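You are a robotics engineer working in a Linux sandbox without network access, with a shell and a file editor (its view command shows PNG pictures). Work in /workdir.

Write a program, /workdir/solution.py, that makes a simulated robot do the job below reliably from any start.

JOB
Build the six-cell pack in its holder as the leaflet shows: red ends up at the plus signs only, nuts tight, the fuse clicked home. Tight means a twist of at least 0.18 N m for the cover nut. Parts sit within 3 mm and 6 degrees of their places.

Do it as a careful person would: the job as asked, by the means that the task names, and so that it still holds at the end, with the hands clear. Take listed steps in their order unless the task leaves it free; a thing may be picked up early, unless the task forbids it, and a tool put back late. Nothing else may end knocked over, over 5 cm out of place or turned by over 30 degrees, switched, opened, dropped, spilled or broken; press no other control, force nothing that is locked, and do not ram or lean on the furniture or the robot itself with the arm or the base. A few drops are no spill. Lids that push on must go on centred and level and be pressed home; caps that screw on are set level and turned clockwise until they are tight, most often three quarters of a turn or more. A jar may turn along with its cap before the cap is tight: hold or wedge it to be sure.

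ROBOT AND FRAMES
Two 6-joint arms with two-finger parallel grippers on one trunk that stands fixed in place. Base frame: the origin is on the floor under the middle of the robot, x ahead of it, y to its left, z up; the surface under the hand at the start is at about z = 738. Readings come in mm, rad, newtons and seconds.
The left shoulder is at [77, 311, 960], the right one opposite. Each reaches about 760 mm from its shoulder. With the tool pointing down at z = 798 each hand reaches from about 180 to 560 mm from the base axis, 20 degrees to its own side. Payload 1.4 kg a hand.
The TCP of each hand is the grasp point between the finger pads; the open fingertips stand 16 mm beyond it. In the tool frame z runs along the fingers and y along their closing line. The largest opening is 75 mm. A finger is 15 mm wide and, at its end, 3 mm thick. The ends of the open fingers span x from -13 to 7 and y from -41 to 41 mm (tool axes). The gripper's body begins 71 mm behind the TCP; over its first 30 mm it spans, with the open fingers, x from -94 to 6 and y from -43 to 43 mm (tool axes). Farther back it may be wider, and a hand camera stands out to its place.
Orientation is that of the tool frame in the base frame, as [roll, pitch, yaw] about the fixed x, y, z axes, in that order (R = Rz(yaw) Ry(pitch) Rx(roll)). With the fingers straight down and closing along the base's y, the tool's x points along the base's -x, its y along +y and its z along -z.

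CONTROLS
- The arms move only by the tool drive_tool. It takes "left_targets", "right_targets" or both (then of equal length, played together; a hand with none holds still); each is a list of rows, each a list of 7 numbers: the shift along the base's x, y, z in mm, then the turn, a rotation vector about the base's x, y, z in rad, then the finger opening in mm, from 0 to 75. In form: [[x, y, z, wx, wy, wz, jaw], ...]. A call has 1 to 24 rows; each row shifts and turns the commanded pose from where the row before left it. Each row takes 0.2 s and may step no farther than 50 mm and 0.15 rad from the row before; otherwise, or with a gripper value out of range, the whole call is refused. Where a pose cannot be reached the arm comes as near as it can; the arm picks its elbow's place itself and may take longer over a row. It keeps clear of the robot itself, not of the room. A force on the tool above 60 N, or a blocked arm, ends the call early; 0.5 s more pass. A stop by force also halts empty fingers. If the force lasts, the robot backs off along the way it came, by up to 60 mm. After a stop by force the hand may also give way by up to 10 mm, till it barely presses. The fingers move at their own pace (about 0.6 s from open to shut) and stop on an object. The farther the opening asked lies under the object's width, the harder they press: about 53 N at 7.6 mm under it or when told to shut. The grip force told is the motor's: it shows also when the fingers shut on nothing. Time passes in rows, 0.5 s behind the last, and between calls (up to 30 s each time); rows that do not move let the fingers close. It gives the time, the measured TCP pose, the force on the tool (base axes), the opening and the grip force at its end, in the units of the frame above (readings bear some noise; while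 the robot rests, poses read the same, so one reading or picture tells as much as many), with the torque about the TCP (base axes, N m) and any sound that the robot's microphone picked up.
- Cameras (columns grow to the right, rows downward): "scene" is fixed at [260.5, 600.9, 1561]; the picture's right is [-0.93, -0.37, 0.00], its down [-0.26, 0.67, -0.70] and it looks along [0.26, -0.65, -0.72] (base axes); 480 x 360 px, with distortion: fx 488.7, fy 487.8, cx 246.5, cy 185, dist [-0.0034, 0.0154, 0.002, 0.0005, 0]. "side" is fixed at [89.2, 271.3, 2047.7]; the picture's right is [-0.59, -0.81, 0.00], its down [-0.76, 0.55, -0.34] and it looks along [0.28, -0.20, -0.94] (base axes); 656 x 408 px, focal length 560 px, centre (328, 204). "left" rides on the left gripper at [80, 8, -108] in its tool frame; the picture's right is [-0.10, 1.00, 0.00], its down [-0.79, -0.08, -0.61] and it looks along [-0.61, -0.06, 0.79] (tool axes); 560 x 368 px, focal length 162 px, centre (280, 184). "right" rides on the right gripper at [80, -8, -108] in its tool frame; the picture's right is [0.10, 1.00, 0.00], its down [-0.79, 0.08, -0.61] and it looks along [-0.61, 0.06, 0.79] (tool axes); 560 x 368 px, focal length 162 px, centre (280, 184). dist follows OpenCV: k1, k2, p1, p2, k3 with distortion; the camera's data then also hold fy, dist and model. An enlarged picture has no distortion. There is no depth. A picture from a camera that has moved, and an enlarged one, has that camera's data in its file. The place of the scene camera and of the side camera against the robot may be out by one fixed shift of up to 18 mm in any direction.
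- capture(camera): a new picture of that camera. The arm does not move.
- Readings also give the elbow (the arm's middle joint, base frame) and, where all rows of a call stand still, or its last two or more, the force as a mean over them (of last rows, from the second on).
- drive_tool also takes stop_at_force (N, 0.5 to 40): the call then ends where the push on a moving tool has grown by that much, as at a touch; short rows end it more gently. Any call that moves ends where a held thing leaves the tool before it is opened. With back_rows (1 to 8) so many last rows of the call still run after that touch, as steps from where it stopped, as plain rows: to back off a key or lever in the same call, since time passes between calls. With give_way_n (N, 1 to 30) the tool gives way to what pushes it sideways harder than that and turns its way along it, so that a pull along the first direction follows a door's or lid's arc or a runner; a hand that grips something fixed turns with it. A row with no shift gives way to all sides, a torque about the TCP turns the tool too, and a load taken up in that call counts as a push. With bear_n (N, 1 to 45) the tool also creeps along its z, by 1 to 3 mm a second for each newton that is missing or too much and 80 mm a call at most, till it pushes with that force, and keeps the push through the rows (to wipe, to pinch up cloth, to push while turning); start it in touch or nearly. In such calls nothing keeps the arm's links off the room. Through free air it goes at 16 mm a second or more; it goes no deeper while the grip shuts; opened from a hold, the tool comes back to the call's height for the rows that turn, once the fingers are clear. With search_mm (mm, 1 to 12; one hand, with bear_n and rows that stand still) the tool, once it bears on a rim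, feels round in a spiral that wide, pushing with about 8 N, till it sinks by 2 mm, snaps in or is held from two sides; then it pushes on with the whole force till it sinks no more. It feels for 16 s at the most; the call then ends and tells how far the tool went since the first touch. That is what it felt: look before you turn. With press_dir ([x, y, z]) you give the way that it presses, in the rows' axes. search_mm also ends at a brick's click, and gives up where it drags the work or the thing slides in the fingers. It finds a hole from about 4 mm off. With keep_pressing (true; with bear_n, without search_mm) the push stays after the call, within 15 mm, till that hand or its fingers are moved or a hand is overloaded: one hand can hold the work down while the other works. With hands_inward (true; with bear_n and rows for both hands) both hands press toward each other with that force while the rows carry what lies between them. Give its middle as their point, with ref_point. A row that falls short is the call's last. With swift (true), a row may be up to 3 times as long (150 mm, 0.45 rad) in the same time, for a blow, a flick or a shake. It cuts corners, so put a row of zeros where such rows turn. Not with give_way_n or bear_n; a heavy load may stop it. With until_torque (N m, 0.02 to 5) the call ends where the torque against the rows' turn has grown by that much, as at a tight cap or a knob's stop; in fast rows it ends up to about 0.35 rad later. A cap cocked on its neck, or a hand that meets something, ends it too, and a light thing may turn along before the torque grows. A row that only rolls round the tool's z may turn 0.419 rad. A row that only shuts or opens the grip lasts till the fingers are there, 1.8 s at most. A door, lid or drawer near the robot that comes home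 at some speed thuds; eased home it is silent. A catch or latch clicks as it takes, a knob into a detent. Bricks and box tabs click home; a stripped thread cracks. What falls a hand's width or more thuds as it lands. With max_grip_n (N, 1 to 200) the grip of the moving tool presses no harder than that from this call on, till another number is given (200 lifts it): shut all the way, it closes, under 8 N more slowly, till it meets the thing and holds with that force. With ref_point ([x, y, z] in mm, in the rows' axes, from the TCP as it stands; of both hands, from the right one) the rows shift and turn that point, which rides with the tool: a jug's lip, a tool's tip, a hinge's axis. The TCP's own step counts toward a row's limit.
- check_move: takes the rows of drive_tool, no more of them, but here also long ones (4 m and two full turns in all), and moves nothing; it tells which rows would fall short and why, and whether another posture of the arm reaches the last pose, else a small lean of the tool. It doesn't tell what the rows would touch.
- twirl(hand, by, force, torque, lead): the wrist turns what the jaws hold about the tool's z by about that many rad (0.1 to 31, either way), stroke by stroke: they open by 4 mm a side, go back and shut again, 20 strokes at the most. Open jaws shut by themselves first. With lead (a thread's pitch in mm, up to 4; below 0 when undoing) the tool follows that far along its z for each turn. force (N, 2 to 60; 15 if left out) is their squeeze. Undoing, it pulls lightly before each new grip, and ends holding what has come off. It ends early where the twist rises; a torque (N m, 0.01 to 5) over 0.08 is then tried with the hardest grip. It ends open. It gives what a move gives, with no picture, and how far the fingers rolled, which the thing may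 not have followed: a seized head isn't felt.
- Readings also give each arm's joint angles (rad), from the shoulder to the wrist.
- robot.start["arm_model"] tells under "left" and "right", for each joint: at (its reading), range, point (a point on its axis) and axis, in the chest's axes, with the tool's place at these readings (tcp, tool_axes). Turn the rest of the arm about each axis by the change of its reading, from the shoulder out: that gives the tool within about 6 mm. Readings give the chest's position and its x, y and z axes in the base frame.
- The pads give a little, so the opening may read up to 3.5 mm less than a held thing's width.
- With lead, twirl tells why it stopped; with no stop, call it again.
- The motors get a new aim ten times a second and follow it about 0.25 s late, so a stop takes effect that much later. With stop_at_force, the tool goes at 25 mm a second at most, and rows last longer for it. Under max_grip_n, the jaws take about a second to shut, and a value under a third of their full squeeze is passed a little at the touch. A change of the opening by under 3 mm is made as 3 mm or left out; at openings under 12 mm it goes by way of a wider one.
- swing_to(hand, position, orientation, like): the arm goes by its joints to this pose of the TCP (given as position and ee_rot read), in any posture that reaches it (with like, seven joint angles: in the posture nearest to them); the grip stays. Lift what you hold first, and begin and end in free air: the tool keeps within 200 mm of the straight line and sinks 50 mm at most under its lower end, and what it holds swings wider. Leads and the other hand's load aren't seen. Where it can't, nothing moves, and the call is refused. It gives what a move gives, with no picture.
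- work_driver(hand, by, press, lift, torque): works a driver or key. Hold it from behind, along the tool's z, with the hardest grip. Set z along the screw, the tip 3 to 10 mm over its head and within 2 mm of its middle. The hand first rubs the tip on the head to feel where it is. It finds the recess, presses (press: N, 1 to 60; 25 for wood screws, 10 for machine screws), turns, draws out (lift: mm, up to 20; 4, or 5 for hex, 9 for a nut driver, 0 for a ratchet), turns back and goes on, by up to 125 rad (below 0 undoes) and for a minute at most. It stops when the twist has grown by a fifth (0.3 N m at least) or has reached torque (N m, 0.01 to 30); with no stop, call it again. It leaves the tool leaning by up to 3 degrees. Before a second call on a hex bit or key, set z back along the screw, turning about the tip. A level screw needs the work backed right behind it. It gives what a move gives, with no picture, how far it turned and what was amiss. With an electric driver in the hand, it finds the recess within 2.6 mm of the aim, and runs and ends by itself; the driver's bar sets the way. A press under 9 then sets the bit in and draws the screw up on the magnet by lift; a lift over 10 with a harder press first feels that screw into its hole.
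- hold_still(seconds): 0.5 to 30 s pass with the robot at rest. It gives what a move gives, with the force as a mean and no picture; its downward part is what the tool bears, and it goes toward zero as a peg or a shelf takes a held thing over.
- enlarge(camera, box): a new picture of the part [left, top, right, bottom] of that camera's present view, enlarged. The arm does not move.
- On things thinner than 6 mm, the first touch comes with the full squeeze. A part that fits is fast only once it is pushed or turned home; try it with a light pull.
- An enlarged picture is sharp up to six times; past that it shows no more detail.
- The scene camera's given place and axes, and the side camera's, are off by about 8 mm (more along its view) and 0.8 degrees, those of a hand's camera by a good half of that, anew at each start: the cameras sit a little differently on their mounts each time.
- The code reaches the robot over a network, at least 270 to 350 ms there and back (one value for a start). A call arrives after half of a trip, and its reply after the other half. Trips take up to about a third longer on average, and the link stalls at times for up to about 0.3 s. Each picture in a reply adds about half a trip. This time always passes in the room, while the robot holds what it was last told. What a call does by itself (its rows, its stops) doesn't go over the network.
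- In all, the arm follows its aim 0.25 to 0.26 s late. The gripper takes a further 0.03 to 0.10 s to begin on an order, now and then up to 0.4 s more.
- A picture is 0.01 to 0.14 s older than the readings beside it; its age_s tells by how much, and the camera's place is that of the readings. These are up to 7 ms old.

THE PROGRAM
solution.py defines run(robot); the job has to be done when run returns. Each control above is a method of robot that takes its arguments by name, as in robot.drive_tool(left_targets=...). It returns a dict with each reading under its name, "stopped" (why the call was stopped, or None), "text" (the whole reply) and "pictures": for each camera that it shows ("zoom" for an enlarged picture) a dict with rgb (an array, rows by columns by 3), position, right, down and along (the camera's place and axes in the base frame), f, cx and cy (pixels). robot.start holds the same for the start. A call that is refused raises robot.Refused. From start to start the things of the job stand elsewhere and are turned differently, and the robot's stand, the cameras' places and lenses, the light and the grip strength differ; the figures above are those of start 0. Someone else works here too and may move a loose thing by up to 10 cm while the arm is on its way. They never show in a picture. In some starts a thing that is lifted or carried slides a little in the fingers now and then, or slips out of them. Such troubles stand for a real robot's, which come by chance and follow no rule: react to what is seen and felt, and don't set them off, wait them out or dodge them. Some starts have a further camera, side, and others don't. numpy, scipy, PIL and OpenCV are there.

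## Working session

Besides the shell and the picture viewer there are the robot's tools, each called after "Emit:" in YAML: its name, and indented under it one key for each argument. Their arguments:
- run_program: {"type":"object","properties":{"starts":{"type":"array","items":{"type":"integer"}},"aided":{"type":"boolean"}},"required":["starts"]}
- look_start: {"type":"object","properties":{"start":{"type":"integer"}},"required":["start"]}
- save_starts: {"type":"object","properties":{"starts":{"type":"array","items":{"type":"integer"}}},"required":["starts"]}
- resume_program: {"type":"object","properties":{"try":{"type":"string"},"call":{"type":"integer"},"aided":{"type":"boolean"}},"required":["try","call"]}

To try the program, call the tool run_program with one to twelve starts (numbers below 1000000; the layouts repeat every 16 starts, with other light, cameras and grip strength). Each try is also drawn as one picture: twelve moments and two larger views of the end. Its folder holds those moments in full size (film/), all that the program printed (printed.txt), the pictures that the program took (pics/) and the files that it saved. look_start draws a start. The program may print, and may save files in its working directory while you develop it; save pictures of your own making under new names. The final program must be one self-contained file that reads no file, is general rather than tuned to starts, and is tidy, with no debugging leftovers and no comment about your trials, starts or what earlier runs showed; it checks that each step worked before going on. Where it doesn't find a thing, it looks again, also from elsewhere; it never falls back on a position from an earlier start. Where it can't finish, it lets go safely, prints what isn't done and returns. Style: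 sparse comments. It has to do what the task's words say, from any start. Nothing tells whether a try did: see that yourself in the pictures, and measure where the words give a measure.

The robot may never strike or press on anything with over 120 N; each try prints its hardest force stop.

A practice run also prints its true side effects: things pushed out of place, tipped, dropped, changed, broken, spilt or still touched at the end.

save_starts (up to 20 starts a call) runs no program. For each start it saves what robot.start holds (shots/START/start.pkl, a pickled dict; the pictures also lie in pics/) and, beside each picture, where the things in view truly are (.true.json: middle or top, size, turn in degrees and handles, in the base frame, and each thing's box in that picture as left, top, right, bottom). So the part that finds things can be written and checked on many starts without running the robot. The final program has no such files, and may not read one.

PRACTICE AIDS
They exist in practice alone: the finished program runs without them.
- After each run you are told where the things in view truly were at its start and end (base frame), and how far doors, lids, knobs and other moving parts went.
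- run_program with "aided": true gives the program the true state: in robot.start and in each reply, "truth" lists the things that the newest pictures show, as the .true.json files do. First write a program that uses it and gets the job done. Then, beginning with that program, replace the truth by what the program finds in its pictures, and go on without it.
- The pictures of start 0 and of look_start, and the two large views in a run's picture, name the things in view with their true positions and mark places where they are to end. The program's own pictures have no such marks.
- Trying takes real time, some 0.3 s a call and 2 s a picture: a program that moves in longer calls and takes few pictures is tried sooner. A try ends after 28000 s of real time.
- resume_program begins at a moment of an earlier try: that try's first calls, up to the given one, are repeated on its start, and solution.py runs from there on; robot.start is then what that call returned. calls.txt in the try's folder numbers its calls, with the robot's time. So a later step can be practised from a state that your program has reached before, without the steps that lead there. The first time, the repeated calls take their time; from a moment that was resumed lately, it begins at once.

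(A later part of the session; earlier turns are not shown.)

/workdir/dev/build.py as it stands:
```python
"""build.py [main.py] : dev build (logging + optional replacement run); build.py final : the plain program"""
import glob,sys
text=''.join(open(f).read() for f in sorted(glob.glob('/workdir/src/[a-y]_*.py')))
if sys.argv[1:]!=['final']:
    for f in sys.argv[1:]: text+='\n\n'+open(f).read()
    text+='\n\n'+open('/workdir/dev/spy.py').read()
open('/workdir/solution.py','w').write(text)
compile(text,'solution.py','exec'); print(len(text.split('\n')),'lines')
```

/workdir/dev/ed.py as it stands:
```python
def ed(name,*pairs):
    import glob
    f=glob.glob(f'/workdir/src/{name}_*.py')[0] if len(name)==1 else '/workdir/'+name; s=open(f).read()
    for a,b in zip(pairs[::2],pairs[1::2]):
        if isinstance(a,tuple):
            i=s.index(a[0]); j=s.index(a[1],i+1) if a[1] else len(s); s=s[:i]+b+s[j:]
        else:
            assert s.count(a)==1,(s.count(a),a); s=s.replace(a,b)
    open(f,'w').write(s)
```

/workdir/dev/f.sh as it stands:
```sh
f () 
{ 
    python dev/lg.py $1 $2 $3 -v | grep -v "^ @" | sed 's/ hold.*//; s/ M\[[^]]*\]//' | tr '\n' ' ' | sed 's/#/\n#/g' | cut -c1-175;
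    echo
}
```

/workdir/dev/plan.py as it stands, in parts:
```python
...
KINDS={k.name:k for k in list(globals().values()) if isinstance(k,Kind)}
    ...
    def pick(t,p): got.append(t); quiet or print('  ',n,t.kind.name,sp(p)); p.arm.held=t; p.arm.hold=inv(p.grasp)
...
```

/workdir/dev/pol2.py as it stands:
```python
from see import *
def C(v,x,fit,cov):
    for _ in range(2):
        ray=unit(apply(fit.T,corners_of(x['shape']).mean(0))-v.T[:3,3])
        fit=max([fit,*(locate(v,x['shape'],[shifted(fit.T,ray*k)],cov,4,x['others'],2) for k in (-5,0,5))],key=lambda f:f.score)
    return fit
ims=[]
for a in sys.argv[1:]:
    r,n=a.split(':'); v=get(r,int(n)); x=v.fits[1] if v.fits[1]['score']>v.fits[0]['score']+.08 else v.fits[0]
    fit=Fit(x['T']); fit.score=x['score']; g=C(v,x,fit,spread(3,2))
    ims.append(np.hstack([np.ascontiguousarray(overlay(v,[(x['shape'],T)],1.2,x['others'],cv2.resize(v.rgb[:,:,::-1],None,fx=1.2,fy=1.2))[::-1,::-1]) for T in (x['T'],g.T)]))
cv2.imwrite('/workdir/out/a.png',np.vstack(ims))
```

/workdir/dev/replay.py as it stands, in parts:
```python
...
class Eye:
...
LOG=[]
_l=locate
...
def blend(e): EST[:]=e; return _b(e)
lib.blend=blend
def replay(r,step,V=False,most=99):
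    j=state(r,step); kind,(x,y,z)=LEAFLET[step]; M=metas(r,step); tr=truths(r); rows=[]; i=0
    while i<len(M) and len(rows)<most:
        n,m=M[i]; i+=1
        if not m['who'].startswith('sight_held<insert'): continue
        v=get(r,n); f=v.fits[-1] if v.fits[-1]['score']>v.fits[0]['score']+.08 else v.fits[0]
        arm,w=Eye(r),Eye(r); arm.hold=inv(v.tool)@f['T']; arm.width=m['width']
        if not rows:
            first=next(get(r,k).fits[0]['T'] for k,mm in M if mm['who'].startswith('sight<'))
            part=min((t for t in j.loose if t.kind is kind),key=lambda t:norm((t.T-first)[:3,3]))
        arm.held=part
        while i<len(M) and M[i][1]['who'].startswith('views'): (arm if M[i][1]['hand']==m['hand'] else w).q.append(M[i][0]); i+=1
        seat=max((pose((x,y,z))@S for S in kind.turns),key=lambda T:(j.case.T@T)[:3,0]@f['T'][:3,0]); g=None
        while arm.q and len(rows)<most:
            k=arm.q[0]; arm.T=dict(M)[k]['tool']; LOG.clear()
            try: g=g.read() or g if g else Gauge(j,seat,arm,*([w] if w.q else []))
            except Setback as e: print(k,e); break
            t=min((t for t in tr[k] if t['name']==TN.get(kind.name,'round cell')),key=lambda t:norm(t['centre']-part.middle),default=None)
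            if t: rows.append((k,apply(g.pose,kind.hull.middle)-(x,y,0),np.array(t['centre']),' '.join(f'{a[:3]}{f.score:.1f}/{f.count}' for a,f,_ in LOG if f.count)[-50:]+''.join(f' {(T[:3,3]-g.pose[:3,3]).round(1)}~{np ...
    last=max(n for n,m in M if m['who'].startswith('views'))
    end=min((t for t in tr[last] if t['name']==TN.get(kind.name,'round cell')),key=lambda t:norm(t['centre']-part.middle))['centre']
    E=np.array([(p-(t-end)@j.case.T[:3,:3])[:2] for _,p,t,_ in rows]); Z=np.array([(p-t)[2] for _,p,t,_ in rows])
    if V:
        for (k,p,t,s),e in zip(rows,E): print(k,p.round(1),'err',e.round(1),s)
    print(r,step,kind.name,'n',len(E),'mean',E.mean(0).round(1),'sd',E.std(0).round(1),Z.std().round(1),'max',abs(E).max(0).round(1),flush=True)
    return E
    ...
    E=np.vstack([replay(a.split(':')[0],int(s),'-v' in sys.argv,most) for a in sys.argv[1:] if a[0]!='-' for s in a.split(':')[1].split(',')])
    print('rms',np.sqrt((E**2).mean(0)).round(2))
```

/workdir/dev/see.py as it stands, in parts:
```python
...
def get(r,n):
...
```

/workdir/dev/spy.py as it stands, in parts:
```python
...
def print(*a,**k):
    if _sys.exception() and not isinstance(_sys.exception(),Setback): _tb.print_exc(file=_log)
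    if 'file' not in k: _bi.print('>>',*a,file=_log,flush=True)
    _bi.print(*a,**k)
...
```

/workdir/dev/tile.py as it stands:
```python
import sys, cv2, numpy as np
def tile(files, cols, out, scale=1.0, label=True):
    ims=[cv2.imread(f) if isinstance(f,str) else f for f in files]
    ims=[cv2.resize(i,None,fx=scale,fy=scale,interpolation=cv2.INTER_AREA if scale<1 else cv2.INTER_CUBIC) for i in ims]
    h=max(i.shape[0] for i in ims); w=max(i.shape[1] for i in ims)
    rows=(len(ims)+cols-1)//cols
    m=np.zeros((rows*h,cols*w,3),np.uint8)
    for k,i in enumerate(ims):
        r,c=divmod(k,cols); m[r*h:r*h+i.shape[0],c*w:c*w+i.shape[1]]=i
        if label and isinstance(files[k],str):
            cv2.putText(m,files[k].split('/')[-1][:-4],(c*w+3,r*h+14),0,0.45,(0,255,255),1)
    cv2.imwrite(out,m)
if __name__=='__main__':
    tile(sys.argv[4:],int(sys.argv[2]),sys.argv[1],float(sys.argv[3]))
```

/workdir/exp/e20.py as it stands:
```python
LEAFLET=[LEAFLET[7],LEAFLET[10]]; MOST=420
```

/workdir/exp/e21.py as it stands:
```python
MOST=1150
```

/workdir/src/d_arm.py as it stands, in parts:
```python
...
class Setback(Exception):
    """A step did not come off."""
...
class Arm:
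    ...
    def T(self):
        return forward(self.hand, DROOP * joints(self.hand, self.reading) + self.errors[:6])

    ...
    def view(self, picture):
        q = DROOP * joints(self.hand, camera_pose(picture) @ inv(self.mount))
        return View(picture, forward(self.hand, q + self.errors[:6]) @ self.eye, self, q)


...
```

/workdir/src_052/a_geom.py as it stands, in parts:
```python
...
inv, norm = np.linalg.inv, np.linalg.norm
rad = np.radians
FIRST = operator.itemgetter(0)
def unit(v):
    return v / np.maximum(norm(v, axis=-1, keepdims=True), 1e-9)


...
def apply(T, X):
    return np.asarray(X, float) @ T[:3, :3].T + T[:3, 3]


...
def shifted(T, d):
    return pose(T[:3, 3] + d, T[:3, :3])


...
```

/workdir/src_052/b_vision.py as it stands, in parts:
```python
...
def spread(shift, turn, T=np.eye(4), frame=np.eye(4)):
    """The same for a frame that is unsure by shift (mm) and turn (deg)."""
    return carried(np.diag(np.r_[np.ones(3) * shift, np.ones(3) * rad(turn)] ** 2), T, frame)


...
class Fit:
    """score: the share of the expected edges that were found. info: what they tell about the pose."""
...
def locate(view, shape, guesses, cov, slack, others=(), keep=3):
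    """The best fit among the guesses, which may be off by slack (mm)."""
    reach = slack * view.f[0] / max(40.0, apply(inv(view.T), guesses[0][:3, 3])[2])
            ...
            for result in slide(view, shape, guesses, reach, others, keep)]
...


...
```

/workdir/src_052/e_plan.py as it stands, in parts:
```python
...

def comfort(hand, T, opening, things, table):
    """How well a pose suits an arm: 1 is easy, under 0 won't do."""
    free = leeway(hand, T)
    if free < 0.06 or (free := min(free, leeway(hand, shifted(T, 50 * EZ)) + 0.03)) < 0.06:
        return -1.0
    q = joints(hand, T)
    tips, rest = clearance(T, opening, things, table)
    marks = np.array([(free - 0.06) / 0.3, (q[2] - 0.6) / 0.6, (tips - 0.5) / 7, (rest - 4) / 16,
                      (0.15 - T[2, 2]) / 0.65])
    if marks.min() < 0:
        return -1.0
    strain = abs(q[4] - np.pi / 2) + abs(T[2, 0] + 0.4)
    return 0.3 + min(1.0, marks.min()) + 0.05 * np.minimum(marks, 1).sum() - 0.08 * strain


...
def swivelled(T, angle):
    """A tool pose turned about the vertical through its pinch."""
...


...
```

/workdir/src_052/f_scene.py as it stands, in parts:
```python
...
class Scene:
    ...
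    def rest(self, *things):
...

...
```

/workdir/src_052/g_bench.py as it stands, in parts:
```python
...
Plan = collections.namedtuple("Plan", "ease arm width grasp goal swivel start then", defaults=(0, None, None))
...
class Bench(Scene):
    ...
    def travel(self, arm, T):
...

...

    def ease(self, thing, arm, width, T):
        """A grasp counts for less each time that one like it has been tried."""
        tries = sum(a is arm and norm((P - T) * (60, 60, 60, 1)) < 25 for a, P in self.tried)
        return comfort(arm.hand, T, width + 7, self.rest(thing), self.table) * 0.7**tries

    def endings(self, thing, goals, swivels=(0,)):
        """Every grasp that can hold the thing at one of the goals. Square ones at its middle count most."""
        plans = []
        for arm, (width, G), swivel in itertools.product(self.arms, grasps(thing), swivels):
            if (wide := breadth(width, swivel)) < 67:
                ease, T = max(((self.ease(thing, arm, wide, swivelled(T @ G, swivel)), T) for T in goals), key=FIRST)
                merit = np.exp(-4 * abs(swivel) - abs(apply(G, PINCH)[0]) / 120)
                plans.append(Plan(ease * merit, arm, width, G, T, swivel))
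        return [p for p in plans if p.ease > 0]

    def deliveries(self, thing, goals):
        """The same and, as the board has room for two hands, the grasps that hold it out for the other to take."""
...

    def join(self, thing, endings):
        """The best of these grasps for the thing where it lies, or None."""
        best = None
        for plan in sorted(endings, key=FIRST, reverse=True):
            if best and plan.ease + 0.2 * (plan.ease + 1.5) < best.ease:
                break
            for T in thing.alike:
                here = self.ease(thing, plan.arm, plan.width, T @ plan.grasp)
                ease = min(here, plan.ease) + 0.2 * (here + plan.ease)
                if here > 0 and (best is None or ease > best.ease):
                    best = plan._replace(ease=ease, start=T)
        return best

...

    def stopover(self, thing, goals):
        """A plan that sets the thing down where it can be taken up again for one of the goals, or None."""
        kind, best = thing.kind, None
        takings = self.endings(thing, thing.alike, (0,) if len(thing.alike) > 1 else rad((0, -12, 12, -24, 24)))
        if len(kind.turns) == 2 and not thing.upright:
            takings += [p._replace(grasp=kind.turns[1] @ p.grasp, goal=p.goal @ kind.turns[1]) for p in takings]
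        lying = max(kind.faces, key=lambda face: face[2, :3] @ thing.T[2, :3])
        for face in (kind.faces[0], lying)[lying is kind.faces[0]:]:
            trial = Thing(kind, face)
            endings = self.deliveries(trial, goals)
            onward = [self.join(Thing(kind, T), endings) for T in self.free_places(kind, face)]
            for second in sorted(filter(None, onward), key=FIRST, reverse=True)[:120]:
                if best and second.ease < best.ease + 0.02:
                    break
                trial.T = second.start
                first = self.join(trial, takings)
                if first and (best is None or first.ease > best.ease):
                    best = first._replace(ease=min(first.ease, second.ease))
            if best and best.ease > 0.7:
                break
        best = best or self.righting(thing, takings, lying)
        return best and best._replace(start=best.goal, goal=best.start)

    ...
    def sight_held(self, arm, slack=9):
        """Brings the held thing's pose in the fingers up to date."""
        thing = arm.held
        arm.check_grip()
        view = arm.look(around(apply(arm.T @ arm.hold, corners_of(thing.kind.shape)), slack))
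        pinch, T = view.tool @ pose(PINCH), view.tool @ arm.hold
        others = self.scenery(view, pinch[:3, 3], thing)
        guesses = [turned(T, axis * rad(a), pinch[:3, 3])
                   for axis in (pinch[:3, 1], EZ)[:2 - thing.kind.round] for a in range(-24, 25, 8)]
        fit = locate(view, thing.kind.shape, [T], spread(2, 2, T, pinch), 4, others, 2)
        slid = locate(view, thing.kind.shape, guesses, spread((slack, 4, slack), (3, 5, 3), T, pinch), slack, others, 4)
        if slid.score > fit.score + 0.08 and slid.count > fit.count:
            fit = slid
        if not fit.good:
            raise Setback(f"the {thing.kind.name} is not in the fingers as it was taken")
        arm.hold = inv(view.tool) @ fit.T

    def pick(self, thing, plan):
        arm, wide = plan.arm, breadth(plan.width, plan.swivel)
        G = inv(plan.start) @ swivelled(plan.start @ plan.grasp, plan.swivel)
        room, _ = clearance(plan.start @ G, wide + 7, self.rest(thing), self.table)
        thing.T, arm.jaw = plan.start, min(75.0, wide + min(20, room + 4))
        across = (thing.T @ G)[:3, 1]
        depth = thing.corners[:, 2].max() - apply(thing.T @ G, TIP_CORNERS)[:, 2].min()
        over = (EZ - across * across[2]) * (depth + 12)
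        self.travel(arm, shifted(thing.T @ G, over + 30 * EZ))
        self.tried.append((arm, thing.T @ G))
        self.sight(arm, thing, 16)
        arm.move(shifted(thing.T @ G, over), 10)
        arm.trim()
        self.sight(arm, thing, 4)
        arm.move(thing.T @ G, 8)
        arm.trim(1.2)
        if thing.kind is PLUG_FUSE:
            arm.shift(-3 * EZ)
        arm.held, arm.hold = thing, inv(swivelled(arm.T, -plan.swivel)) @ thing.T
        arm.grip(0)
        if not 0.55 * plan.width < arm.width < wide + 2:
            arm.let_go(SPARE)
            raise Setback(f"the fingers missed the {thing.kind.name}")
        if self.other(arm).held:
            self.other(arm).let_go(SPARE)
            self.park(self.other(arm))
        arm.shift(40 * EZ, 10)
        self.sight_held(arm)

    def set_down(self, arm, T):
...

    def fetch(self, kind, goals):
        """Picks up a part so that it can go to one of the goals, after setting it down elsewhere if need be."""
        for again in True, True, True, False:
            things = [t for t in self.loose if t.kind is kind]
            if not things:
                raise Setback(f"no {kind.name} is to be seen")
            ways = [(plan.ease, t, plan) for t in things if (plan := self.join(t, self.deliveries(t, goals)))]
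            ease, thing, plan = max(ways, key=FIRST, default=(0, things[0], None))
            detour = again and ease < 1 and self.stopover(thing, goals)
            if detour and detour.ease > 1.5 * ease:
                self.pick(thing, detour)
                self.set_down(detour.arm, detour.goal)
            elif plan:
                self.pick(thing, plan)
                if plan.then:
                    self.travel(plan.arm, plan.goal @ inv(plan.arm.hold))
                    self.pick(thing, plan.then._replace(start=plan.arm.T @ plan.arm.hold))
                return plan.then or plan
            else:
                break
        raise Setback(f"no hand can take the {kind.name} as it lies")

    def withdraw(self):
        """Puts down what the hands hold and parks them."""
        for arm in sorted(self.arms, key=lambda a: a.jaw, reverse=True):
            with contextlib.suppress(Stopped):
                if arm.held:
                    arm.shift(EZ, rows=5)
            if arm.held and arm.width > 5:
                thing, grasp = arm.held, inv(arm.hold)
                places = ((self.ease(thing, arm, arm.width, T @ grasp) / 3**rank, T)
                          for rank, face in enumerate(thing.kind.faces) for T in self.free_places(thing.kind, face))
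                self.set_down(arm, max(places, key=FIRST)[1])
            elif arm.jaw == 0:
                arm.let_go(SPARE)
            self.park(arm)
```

```bash
cd /workdir/dev; python lg.py 051.62 50 72 -v | grep -E "COVER|GAUGE|PICK|>>|grip" | sed 's/ [0-9.]*s$//' | cut -c1-200 | head -30; python pol2.py 047.110:342 038.66:307 053.216:309
```

```text
 @51 sight<pick COVER s0.81 n253 [672.9 166.6 744.7] [-0.5 -0.1 114.1] moved[0.4 0.5 -0.8]
 @51 sight<pick COVER s0.82 n253 [672.8 166.7 744.8] [-0.5 -0.1 114.1] moved[0.4 0.6 -0.8]
 @51 sight<pick COVER s0.82 n253 [673 166.5 744.7] [-0.6 -0.1 114.1] moved[0.1 -0.2 -0]
#56 l pick<fetch grip 0 F[1 2 0] M[-0.07 0.02 0] w59.2/55
 @58 sight_held<pick COVER s0.61 n95 [664 164.3 776] [-0.2 -0.7 113.8] moved[-2.3 -0.9 0.1]
 @58 sight_held<pick COVER s0.63 n103 [660.9 168.2 776.9] [-0.3 0.7 112.9] moved[-7.2 5.6 -15]
 @61 sight_held<insert COVER s0.66 n122 [559.1 50.1 875.7] [-0.9 0.3 95.6] moved[-3.6 -0.2 -0.2]
 @61 sight_held<insert COVER s0.65 n124 [559.2 48.8 877.1] [-0.8 1.7 95.8] moved[-4.3 1.1 -14.9]
 @62 read<__init__ COVER s0.80 n273 [554.5 43.3 877.4] [-0.5 1 98.4] moved[-4.9 -9.8 2.8]
 @63 read<__init__ COVER s0.69 n127 [559 50.5 875.5] [-0.7 -0 96.2] moved[-0.2 0.3 -0.2]
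 GAUGE [8.6 -4.8 123.2] [0.7 -0.5 2.6] hold [-16.3 3.1 44.7] [178.6 44.9 1.1]
 @65 read<feed COVER s0.85 n266 [552.9 46.8 879.3] [-0.7 0.5 96.1] moved[-2.9 -2.3 0.5]
 @66 read<feed COVER s0.69 n130 [563 58 877.4] [-0.8 -0.1 93] moved[0.2 0.6 0.3]
 GAUGE [4.5 -4.9 125] [0.9 -0.1 0.1] hold [-16 3.4 44] [178.8 44.5 1.5]
 @68 read<feed COVER s0.86 n274 [554.5 51.2 877.3] [0.5 0.7 95.1] moved[-2.5 -0.6 -2.4]
 @69 read<feed COVER s0.71 n131 [566.4 64.3 875] [0.5 -0.5 92.6] moved[-0.4 0.9 -0.6]
 GAUGE [-0.2 -3.6 122.8] [-0.6 -0.1 -0.2] hold [-15 3 43.9] [178.9 45.1 1.5]
 @71 read<feed COVER s0.92 n370 [557.7 50.7 861.7] [0.4 0.6 98.1] moved[1.4 -1.3 2.8]
 @72 read<feed COVER s0.65 n119 [570.1 64.6 859] [-0.2 -0.5 92.5] moved[-0 0.5 -0.1]
 GAUGE [0.3 2.4 106.9] [-0.1 -0.1 1.6] hold [-14.6 3.1 43.6] [179 45.2 1.9]
```

View /workdir/out/a.png

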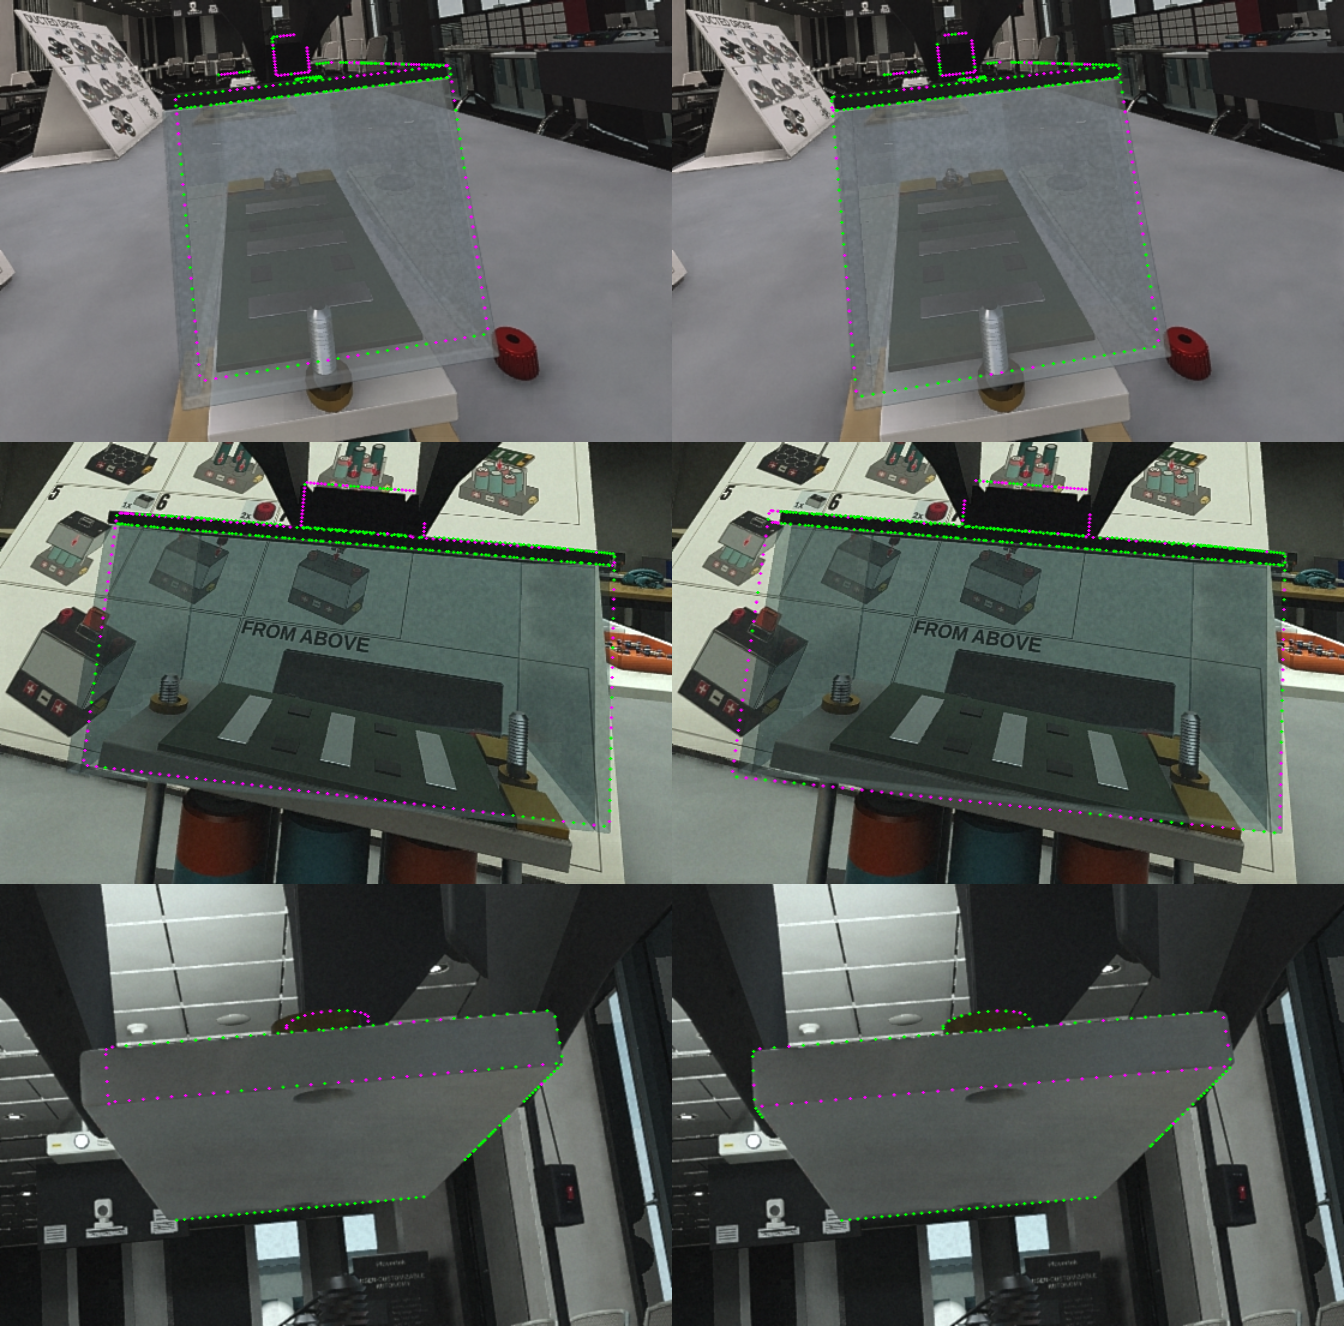

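```bash
cd /workdir; cd dev; python - <<'E'
from ed import ed
ed('dev/replay.py',"arm,w=Eye(r),Eye(r); arm.hold=inv(v.tool)@f['T']","""if os.environ.get('POL') and not kind.small:
            fit=Fit(f['T']); fit.score=f['score']; ray=unit(apply(fit.T,kind.hull.middle)-v.T[:3,3])
            for st in (5,5): fit=max([fit,*(_l(v,kind.shape,[shifted(fit.T,ray*k*st)],spread(3,2),4,f['others'],2) for k in (-1,0,1))],key=lambda f:f.score)
            f=dict(f,T=fit.T)
        arm,w=Eye(r),Eye(r); arm.hold=inv(v.tool)@f['T']""",
"lib.blend=blend","""lib.blend=blend
_a=along; KA,KI=(float(os.environ.get(k,0)) for k in('KA','KI'))
def along(view,T):
    name,f,_=LOG[-1]; miss=(1-f.score)**2; size=next(k.hull.radius for k in KINDS.values() if k.shape is globals()[name])
    return _a(view,T)*((0.005+KA*miss)/0.005)**2+spread(KI*size*miss,KI*57*miss*float(os.environ.get('KR',0))+1e-6)
lib.along=along""")
E
cat lib.py | head -20
L=""; for s in 200 202 203 204 207 208 209 210 62; do L="$L 052.$s:7"; done; for s in 212 215 216 217 218 219 221 222; do L="$L 053.$s:7"; done; echo $L > covers.txt
(time python replay.py -n12 $L > ../out/r0.txt 2>&1) 2>&1 | grep real & (POL=1 python replay.py -n12 $L > ../out/r1.txt 2>&1); wait; paste ../out/r0.txt ../out/r1.txt | sed 's/ 7 cover//g' | cut -c1-200
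```

```text
import glob, pickle, json, sys, os, time
os.environ['OMP_NUM_THREADS']=os.environ['OPENBLAS_NUM_THREADS']='1'
for _f in sorted(glob.glob('/workdir/'+os.environ.get('SRC','src')+'/[a-y]_*.py')):
    exec(compile(open(_f).read(), _f, 'exec'))
np.set_printoptions(precision=2, suppress=True, linewidth=200)
from tile import tile
def load(f): return pickle.load(open(f,'rb'))
def campose(p):
    U,_,V=np.linalg.svd(np.c_[p['right'],p['down'],p['along']]); return pose(p['position'],U@V)
def overlay(view, items, k=2, others=(), img=None):
    im=cv2.resize(view.rgb[:,:,::-1],None,fx=k,fy=k,interpolation=cv2.INTER_CUBIC) if img is None else img
    for shape,T in items:
        o=Outline(view,shape,T,others)
        if not len(o.uv): continue
        off,w=o.candidates(view,2.5); good=((abs(off)<1)&(w>0.3)).any(1)
        for uv,g in zip(o.uv,good):
            cv2.circle(im,tuple(int(round(16*((c+0.5)*k-0.5))) for c in uv),16,(0,255,0) if g else (255,0,255),-1,cv2.LINE_AA,4)
    return im
def bundle(make, dims, items, fixed=(), rounds=3, cov=None, wprior=0.05):
    """items: list of [view, T, others]; adjusts dims jointly with the poses"""
real	0m11.521s
052.200 n 12 mean [1.4 0.8] sd [1.  0.8] 0.6 max [2.4 1.7]	052.200 n 12 mean [ 0.1 -0.2] sd [0.5 0.3] 0.6 max [1.  0.7]
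052.202 n 12 mean [0.1 0.7] sd [0.3 0.2] 0.3 max [0.7 1. ]	052.202 n 12 mean [0.1 0.7] sd [0.3 0.2] 0.3 max [0.7 1. ]
052.203 n 12 mean [-0.7  0.8] sd [0.4 0.3] 0.4 max [1.3 1.4]	052.203 n 12 mean [-0.   0.7] sd [0.3 0.3] 0.3 max [0.5 1. ]
Traceback (most recent call last):	Traceback (most recent call last):
  File "/workdir/dev/replay.py", line 62, in <module>	  File "/workdir/dev/replay.py", line 62, in <module>
    E=np.vstack([replay(a.split(':')[0],int(s),'-v' in sys.argv,most) for a in sys.argv[1:] if a[0]!='-' for s in a.split(':')[1].split(',')])	    E=np.vstack([replay(a.split(':')[0],int(s),'-v' in sy
  File "/workdir/dev/replay.py", line 51, in replay	  File "/workdir/dev/replay.py", line 51, in replay
    t=min((t for t in tr[k] if t['name']==TN.get(kind.name,'round cell')),key=lambda t:norm(t['centre']-part.middle),default=None)	    t=min((t for t in tr[k] if t['name']==TN.get(kind.name,'round cel
KeyError: 326	KeyError: 326
```

```bash
cd /workdir/dev; python - <<'E'
from ed import ed
ed('dev/replay.py',"    E=np.vstack([replay(a","""    def safe(*a):
        try: return replay(*a)
        except (KeyError,FileNotFoundError,ValueError,IndexError,StopIteration): return np.zeros((0,2))
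    E=np.vstack([safe(a""","print('rms',np.sqrt((E**2).mean(0)).round(2))","print('rms',np.sqrt((E**2).mean(0)).round(2),len(E),'p95',np.percentile(norm(E,axis=1),95).round(2))")
E
L=""; for d in ../runs/05[23]_start* ../runs/047_start* ../runs/038_start*; do [ -d $d ] && L="$L $(basename $d | sed 's/_start/./'):7"; done; echo $L > covers.txt
(python replay.py -n12 $L > ../out/r0.txt 2>&1) & (POL=1 python replay.py -n12 $L > ../out/r1.txt 2>&1); wait
(POL=1 KA=0.3 python replay.py -n12 $L > ../out/r2.txt 2>&1) & (POL=1 KA=0.3 KI=0.4 python replay.py -n12 $L > ../out/r3.txt 2>&1); wait
c() { sed 's/.*mean//; s/ sd.*//' $1; }; paste <(cut -d' ' -f1 ../out/r0.txt) <(c ../out/r0.txt) <(c ../out/r1.txt) <(c ../out/r2.txt) <(c ../out/r3.txt)
```

```text
052.200	 [1.4 0.8]	 [ 0.1 -0.2]	 [-0.1 -0.5]	 [ 0.1 -0.3]
052.201	 [-0.4 -0.4]	 [-0.4 -0.4]	 [-0.5 -0.4]	 [-0.4 -0.4]
052.202	 [0.1 0.7]	 [0.1 0.7]	 [0.1 0.7]	 [0.1 0.7]
052.203	 [-0.7  0.8]	 [-0.   0.7]	 [-0.   0.7]	 [0.  0.7]
052.205	 [ 0.6 -0.3]	 [ 0.6 -0.3]	 [ 0.6 -0.3]	 [ 0.6 -0.3]
052.207	 [0.4 0.4]	 [0.4 0.4]	 [0.3 0.4]	 [0.3 0.4]
052.208	 [0.4 0.5]	 [0.4 0.5]	 [0.4 0.5]	 [0.5 0.5]
052.209	 [-0.2  0.4]	 [-0.2  0.4]	 [-0.2  0.4]	 [-0.2  0.4]
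052.210	 [0.2 0.3]	 [-0.8 -0.7]	 [-0.8 -0.7]	 [-0.8 -0.7]
052.62	 [ 1.3 -1.3]	 [0.2 0.3]	 [0.2 0.3]	 [0.2 0.3]
053.211	 [-0.3  0.5]	 [-0.3  0.5]	 [-0.4  0.5]	 [-0.3  0.6]
053.212	 [-2.9  2.3]	 [-1.   0.4]	 [-1.   0.3]	 [-1.   0.4]
053.215	 [0.2 0.7]	 [0.2 0.7]	 [0.1 0.7]	 [0.2 0.8]
053.216	 [-0.8 -0.8]	 [-0.8 -0.8]	 [-0.4 -0.7]	 [-0.4 -0.6]
053.217	 [ 0.  -0.5]	 [ 0.  -0.5]	 [-0.  -0.5]	 [ 0.2 -0.3]
053.218	 [ 0.3 -0.2]	 [ 0.3 -0.2]	 [ 0.3 -0.2]	 [ 0.3 -0.2]
053.219	 [0.  0.5]	 [0.8 0.3]	 [0.8 0.3]	 [0.8 0.3]
053.221	 [0.5 0.5]	 [0.5 0.5]	 [0.6 0.5]	 [0.5 0.6]
053.222	 [0.2 0.7]	 [0.2 0.7]	 [0.2 0.7]	 [0.2 0.7]
047.105	 [-0.6 -0.8]	 [-0.6 -0.8]	 [-0.6 -0.8]	 [-0.5 -0.7]
047.107	 [0.5 0.7]	 [0.5 0.7]	 [0.5 0.7]	 [0.6 0.7]
047.110	 [-0.4 -0.9]	 [-0.6 -0.5]	 [-0.4 -0.9]	 [-0.4 -0.8]
047.56	 [-0.5  0. ]	 [-0.4 -0.1]	 [-0.5 -0.2]	 [-0.3  0. ]
038.59	 [-0.6  0.1]	 [ 0.2 -0.1]	 [ 0.2 -0.1]	 [ 0.2 -0. ]
038.62	 [ 0.  -0.3]	 [ 0.  -0.3]	 [ 0.  -0.3]	 [-0.  -0.3]
038.63	 [ 0.4 -0.4]	 [ 0.4 -0.4]	 [ 0.4 -0.4]	 [ 0.4 -0.3]
038.65	 [0.3 0.9]	 [0.3 0.9]	 [0.3 0.8]	 [0.3 0.9]
038.66	 [0.4 0.7]	 [-0.1  0.3]	 [-0.1  0.2]	 [0.1 0.4]
038.74	 [0.1 0.4]	 [0.1 0.4]	 [0.1 0.4]	 [0.1 0.4]
038.77	 [ 0.1 -0.1]	 [ 0.1 -0.1]	 [ 0.1 -0.1]	 [ 0.1 -0.1]
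038.79	 [ 0.4 -0.5]	 [ 0.4 -0.5]	 [ 0.3 -0.5]	 [ 0.5 -0.4]
038.82	 [-0.   0.8]	 [0.1 0.9]	 [-0.2  0.8]	 [0.2 1. ]
rms	rms [0.88 0.88] 374 p95 2.67	rms [0.58 0.65] 374 p95 1.36	rms [0.58 0.67] 374 p95 1.39	rms [0.56 0.67] 374 p95 1.4
```

```bash
cd /workdir; diff -r src src_052 && echo same; cd dev; python - <<'E'
from ed import ed
ed('e','''def comfort(hand, T, opening, things, table):
    """How well a pose suits an arm: 1 is easy, under 0 won't do."""''','''def comfort(hand, T, opening, things, table, graze=0):
    """How well a pose suits an arm: 1 is easy, under 0 won't do. graze: how far the fingers may nudge things (mm)."""''',
'(tips - 0.5) / 7','(tips + graze - 0.5) / 7')
ed('g','def ease(self, thing, arm, width, T):','def ease(self, thing, arm, width, T, graze=0):',
'self.rest(thing), self.table) * 0.7**tries','self.rest(thing), self.table, graze) * 0.7**tries',
'def endings(self, thing, goals, swivels=(0,)):','def endings(self, thing, goals, swivels=(0,), graze=0):',
'''                ease, T = max(((self.ease(thing, arm, wide, swivelled(T @ G, swivel)), T) for T in goals), key=FIRST)
''','''                eases = [self.ease(thing, arm, wide, swivelled(T @ G, swivel), graze) for T in goals]
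''',
'plans.append(Plan(ease * merit, arm, width, G, T, swivel))','plans.append(Plan(max(eases) * merit, arm, width, G, goals[np.argmax(eases)], swivel))',
'def join(self, thing, endings):','def join(self, thing, endings, graze=0):',
'here = self.ease(thing, plan.arm, plan.width, T @ plan.grasp)','here = self.ease(thing, plan.arm, plan.width, T @ plan.grasp, graze)',
'def stopover(self, thing, goals):','def stopover(self, thing, goals, graze):',
'''        kind, best = thing.kind, None
        takings = self.endings(thing, thing.alike, (0,) if len(thing.alike) > 1 else rad((0, -12, 12, -24, 24)))
''','''        kind, best, swivels = thing.kind, None, (0,) if len(thing.alike) > 1 else rad((0, -12, 12, -24, 24))
        takings = self.endings(thing, thing.alike, swivels, graze)
''',
'''            fit = slid
        if not fit.good:''','''            fit = slid
        ray = unit(apply(fit.T, thing.kind.hull.middle) - view.T[:3, 3])
        for _ in range(0 if thing.kind.small else 2):
            fits = [locate(view, thing.kind.shape, [shifted(fit.T, ray * depth)], spread(3, 2), 4, others, 2)
                    for depth in (-5, 0, 5)]
            fit = max(fit, *fits, key=lambda f: f.score)
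        if not fit.good:''',
'min(75.0, wide + min(20, room + 4))','min(75.0, wide + np.clip(room + 4, 5, 20))',
'''    def fetch(self, kind, goals):''','''    def choose(self, things, goals, detours):
        """A thing and the plan that takes it to a goal, or else to a stopover. Tight spots come last."""
        for graze in 0, 3, 7:
            ways = [(plan.ease, t, plan) for t in things if (plan := self.join(t, self.deliveries(t, goals), graze))]
            ease, thing, plan = max(ways, key=FIRST, default=(0, things[0], None))
            detour = detours and ease < 1 and self.stopover(thing, goals, graze)
            if detour and detour.ease > 1.5 * ease:
                return thing, detour, False
            if plan:
                return thing, plan, True
        raise Setback(f"no hand can take the {thing.kind.name} as it lies")

    def fetch(self, kind, goals):''',
('        for again in True, True, True, False:','    def withdraw'),'''        for detours in True, True, True, False:
            things = [t for t in self.loose if t.kind is kind]
            if not things:
                raise Setback(f"no {kind.name} is to be seen")
            thing, plan, direct = self.choose(things, goals, detours)
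            self.pick(thing, plan)
            if direct:
                break
            self.set_down(plan.arm, plan.goal)
        if plan.then:
            self.travel(plan.arm, plan.goal @ inv(plan.arm.hold))
            self.pick(thing, plan.then._replace(start=plan.arm.T @ plan.arm.hold))
        return plan.then or plan

''',
'''"""A thing and the plan that takes it to a goal, or else to a stopover. Tight spots come last."""''','''"""A thing, a plan for it, and whether that leads straight to a goal. Grasps in tight spots come last."""')
E
python plan.py 053.211 10; python plan.py 053.212 7 10
```

```text
diff -r src/d_arm.py src_052/d_arm.py
145c145
<                 raise Setback(f"the {self.hand} hand does not get to its place")
---
>                 raise Setback(f"the {self.hand} hand has met something")
   7 cover left 1.14 w32.7 sw0 x0 [620 165 808] y-51 t45 -> [491  99 850] y8 t45
0.9s  File "<stdin>", line 58
    '''"""A thing and the plan that takes it to a goal, or else to a stopover. Tight spots come last."""''','''"""A thing, a plan for it, and whether that leads straight to a goal. Grasps in tight spots come last."""')
                                                                                                            ^
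SyntaxError: unterminated triple-quoted string literal (detected at line 58)
Traceback (most recent call last):
  File "/workdir/dev/plan.py", line 19, in <module>
    for n in map(int,sys.argv[2:]): t=time.time(); dry(state(sys.argv[1],n),n); print(f'{time.time()-t:.1f}s')
                                                   ~~~^^^^^^^^^^^^^^^^^^^^^^^^
  File "/workdir/dev/plan.py", line 17, in dry
    p=j.fetch(kind,[j.case.T@pose((x,y,FUSE_SEAT if kind is PLUG_FUSE else WAYS[kind].stop))@S for S in kind.turns]); t=got[-1]; j.loose.remove(t); j.built.append(t); t.T=j.case.T@pose((x,y,z)); return p,len(got)
  File "/workdir/src/g_bench.py", line 299, in fetch
    raise Setback(f"no hand can take the {kind.name} as it lies")
lib.Setback: no hand can take the fuse as it lies
Traceback (most recent call last):
  File "/workdir/dev/plan.py", line 19, in <module>
    for n in map(int,sys.argv[2:]): t=time.time(); dry(state(sys.argv[1],n),n); print(f'{time.time()-t:.1f}s')
                                                       ~~~~~^^^^^^^^^^^^^^^
  File "/workdir/dev/plan.py", line 7, in state
    d=load(f'{run_dir(r)}/state{n}.pkl') if '.' in r else dict(load('/workdir/dev/layouts.pkl')[int(r)],arms=[])
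      ~~~~^^^^^^^^^^^^^^^^^^^^^^^^^^^^^^
  File "/workdir/dev/lib.py", line 7, in load
    def load(f): return pickle.load(open(f,'rb'))
                                    ~~~~^^^^^^^^
FileNotFoundError: [Errno 2] No such file or directory: '/workdir/runs/053_start212/state10.pkl'
```

```bash
cd /workdir/dev; python - <<'E'
from ed import ed
ed('e','def comfort(hand, T, opening, things, table):','def comfort(hand, T, opening, things, table, graze=0):',
"under 0 won't do.","under 0 won't do. graze: how far the fingers may nudge things (mm).",
'(tips - 0.5) / 7','(tips + graze - 0.5) / 7')
ed('g','def ease(self, thing, arm, width, T):','def ease(self, thing, arm, width, T, graze=0):',
'self.rest(thing), self.table) * 0.7**tries','self.rest(thing), self.table, graze) * 0.7**tries',
'def endings(self, thing, goals, swivels=(0,)):','def endings(self, thing, goals, swivels=(0,), graze=0):',
'''                ease, T = max(((self.ease(thing, arm, wide, swivelled(T @ G, swivel)), T) for T in goals), key=FIRST)
''','''                eases = [self.ease(thing, arm, wide, swivelled(T @ G, swivel), graze) for T in goals]
''',
'plans.append(Plan(ease * merit, arm, width, G, T, swivel))','plans.append(Plan(max(eases) * merit, arm, width, G, goals[np.argmax(eases)], swivel))',
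'def join(self, thing, endings):','def join(self, thing, endings, graze=0):',
'here = self.ease(thing, plan.arm, plan.width, T @ plan.grasp)','here = self.ease(thing, plan.arm, plan.width, T @ plan.grasp, graze)',
'def stopover(self, thing, goals):','def stopover(self, thing, goals, graze):',
'''        kind, best = thing.kind, None
        takings = self.endings(thing, thing.alike, (0,) if len(thing.alike) > 1 else rad((0, -12, 12, -24, 24)))
''','''        kind, best, swivels = thing.kind, None, (0,) if len(thing.alike) > 1 else rad((0, -12, 12, -24, 24))
        takings = self.endings(thing, thing.alike, swivels, graze)
''',
'''            fit = slid
        if not fit.good:''','''            fit = slid
        ray = unit(apply(fit.T, thing.kind.hull.middle) - view.T[:3, 3])
        for _ in range(0 if thing.kind.small else 2):
            fits = [locate(view, thing.kind.shape, [shifted(fit.T, ray * depth)], spread(3, 2), 4, others, 2)
                    for depth in (-5, 0, 5)]
            fit = max(fit, *fits, key=lambda f: f.score)
        if not fit.good:''',
'min(75.0, wide + min(20, room + 4))','min(75.0, wide + np.clip(room + 4, 5, 20))',
'    def fetch(self, kind, goals):','''    def choose(self, things, goals, detours):
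        """A thing, a plan for it, and whether that leads straight to a goal. Grasps in tight spots come last."""
        for graze in 0, 3, 7:
            ways = [(plan.ease, t, plan) for t in things if (plan := self.join(t, self.deliveries(t, goals), graze))]
            ease, thing, plan = max(ways, key=FIRST, default=(0, things[0], None))
            detour = detours and ease < 1 and self.stopover(thing, goals, graze)
            if detour and detour.ease > 1.5 * ease:
                return thing, detour, False
            if plan:
                return thing, plan, True
        raise Setback(f"no hand can take the {thing.kind.name} as it lies")

    def fetch(self, kind, goals):''',
('        for again in True, True, True, False:','    def withdraw'),'''        for detours in True, True, True, False:
            things = [t for t in self.loose if t.kind is kind]
            if not things:
                raise Setback(f"no {kind.name} is to be seen")
            thing, plan, direct = self.choose(things, goals, detours)
            self.pick(thing, plan)
            if direct:
                break
            self.set_down(plan.arm, plan.goal)
        if plan.then:
            self.travel(plan.arm, plan.goal @ inv(plan.arm.hold))
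            self.pick(thing, plan.then._replace(start=plan.arm.T @ plan.arm.hold))
        return plan.then or plan

''')
E
python plan.py 053.211 10; python plan.py 053.212 7; cd ..; diff -r src src_052 | grep -c '^<'
```

```text
   10 fuse left 0.90 w31.7 sw0 x7 [499 196 747] y-27 t30 -> [380 131 744] y-30 t45
   10 fuse left 1.56 w29 sw0 x0 [398 134 751] y60 t-15 -> [519  71 854] y-0 t75
13.7s
   7 cover left 1.14 w32.7 sw0 x0 [620 165 808] y-51 t45 -> [491  99 850] y8 t45
0.9s
41
```

```bash
cd /workdir; . dev/f.sh; f 053.212 674 732; python dev/build.py exp/e20.py
```

```text
== 053_start212  GAUGE [0.2 1.7 43.7] [0.3 0 0.2] 
#675 l insert<step n4 [493.9 92.1 871.7] y8 t45 miss[-5.1 3.1 -4] F[0 0 -2] w31.8/54   GAUGE [-0 -0.3 45.6] [-0.8 0.2 -0.2] 
#679 l feed<insert n2 [487.2 95.9 865.6] y8 t45 miss[0.9 -1.3 1.7] F[2 -1 -1] w31.8/54   GAUGE [0.3 0.1 45.8] [0.1 -0.1 0.1] 
#682 l feed<insert n1 [486.5 96.7 863.5] y8 t45 miss[1.7 -1.7 2.7] F[1 -1 0] w31.8/54   GAUGE [0.3 0.1 44.9] [0.2 -0.2 0.1] 
#685 l feed<insert n1 [485.7 97.4 861.9] y8 t45 miss[2.2 -2.1 4.3] F[2 -1 0] w31.8/54   GAUGE [0.3 -0.1 44.9] [0.2 -0.2 -0.2] 
#688 l feed<insert n1 [485.3 98.1 860.3] y8 t44 miss[2.6 -2.2 4.5] F[2 -1 0] w31.8/54   GAUGE [0.4 -0.1 43.7] [0.4 -0.3 -0.2] 
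#691 l feed<insert n1 [485 98.9 859.5] y8 t44 miss[2.7 -2.8 6.6] F[0 1 -1] w31.8/54   GAUGE [0.3 -0.3 44.9] [0.2 -0.1 -0.2] 
#694 l feed<insert n1 [484.8 99.6 857.9] y9 t44 miss[3 -3.4 8.1] F[2 -1 0] w31.8/54   GAUGE [0.2 -0.3 44.9] [0.2 -0.1 -0.2] 
#697 l feed<insert n1 [484.4 100.3 856.4] y9 t44 miss[3.5 -5 9] F[-1 1 0] w31.8/54   GAUGE [0.1 -0 44.6] [0 -0.2 0.2] 
#700 l feed<insert n1 [483.7 100.8 855] y9 t44 miss[4.4 -5.1 10.3] F[2 0 0] w31.8/54   GAUGE [0.1 0 44.2] [0.1 -0.2 0.2] 
#703 l feed<insert n1 [483 101.4 853.9] y9 t44 miss[4.7 -6.3 10.4] F[-2 3 1] w31.8/54   GAUGE [0.1 -0 43.6] [0.2 -0.1 0.1] 
#706 l feed<insert n1 [482.4 102 853.1] y8 t43 miss[5.6 -5.9 11.5] F[2 -1 0] w31.8/53   GAUGE [0 0.1 43.6] [0.2 -0.2 0.1] 
#709 l feed<insert n1 [481.8 102.4 852.7] y8 t43 miss[6.1 -6.5 11.7] F[1 -1 3] w31.8/54 {'load': -0.4}  GAUGE [0 0.1 43.6] [0.2 -0.1 0.1] 
#712 l feed<insert n1 [481.1 103 852.2] y8 t43 miss[7.1 -5.6 11.8] F[-2 2 2] w31.8/54 {'load': -0.8}  GAUGE [0.1 0.1 43.7] [0.3 -0.2 0] 
#715 l feed<insert n1 [480.6 103.4 851.9] y8 t43 miss[6.7 -7.9 11.9] F[-4 4 2] w31.8/54 {'load': -1.2}  GAUGE [-0.2 -0.4 43.7] [-0 -0.1 -0.1] 
#718 l wiggle<feed n24 [480.6 103.4 851.9] y8 t43 miss[7.3 -6.9 12.1] F[0 1 1] w31.8/54 {'load': -1.2}  GAUGE [-0.1 -0.3 43.7] [-0.1 -0.1 -0.1] 
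#721 l wiggle<feed n24 [480.6 103.4 851.9] y8 t43 miss[7.7 -6.8 11.5] F[0 1 1] w31.8/54 {'load': -1.2}  GAUGE [-0.5 0.7 43] [0.1 -0.1 -0.3] 
#724 l wiggle<feed n24 [480.6 103.4 851.9] y8 t43 miss[7.2 -5.8 8.7] F[1 0 0] w31.8/54 {'load': -1.2}  GAUGE [-3 0.5 39.8] [-0.3 0.5 -0.4] 
#727 l feed<insert n3 [479.3 101.4 842.3] y9 t43 miss[9.7 -4.4 14.7] F[3 0 0] w31.8/54 {'load': -0.4}  GAUGE [-2.2 2.5 36.5] [0.5 -0.1 0.5] 
#730 l insert<step n8 [479.3 101.4 871.7] y9 t43 miss[6.7 -3.9 4.8] F[0 1 -2] w31.8/55  

1908 lines
```

```bash
cd /workdir/dev; python - <<'E'
from ed import ed
ed('h','''            last = height
            if height < way.stop + 2 or stalls > (3 if height < way.enough else 5) or arm.T[2, 3] - arm.goal[2, 3] > 14:
''','''            last, held_up = height, arm.T[2, 3] - arm.goal[2, 3] > (22 if over < -2.5 else 14)
            if height < way.stop + 2 or stalls > (3 if height < way.enough else 5) or held_up:
''')
E
cd ..; echo "MOST=1500" > exp/e21.py; python dev/build.py exp/e21.py
```

```text
1908 lines
```

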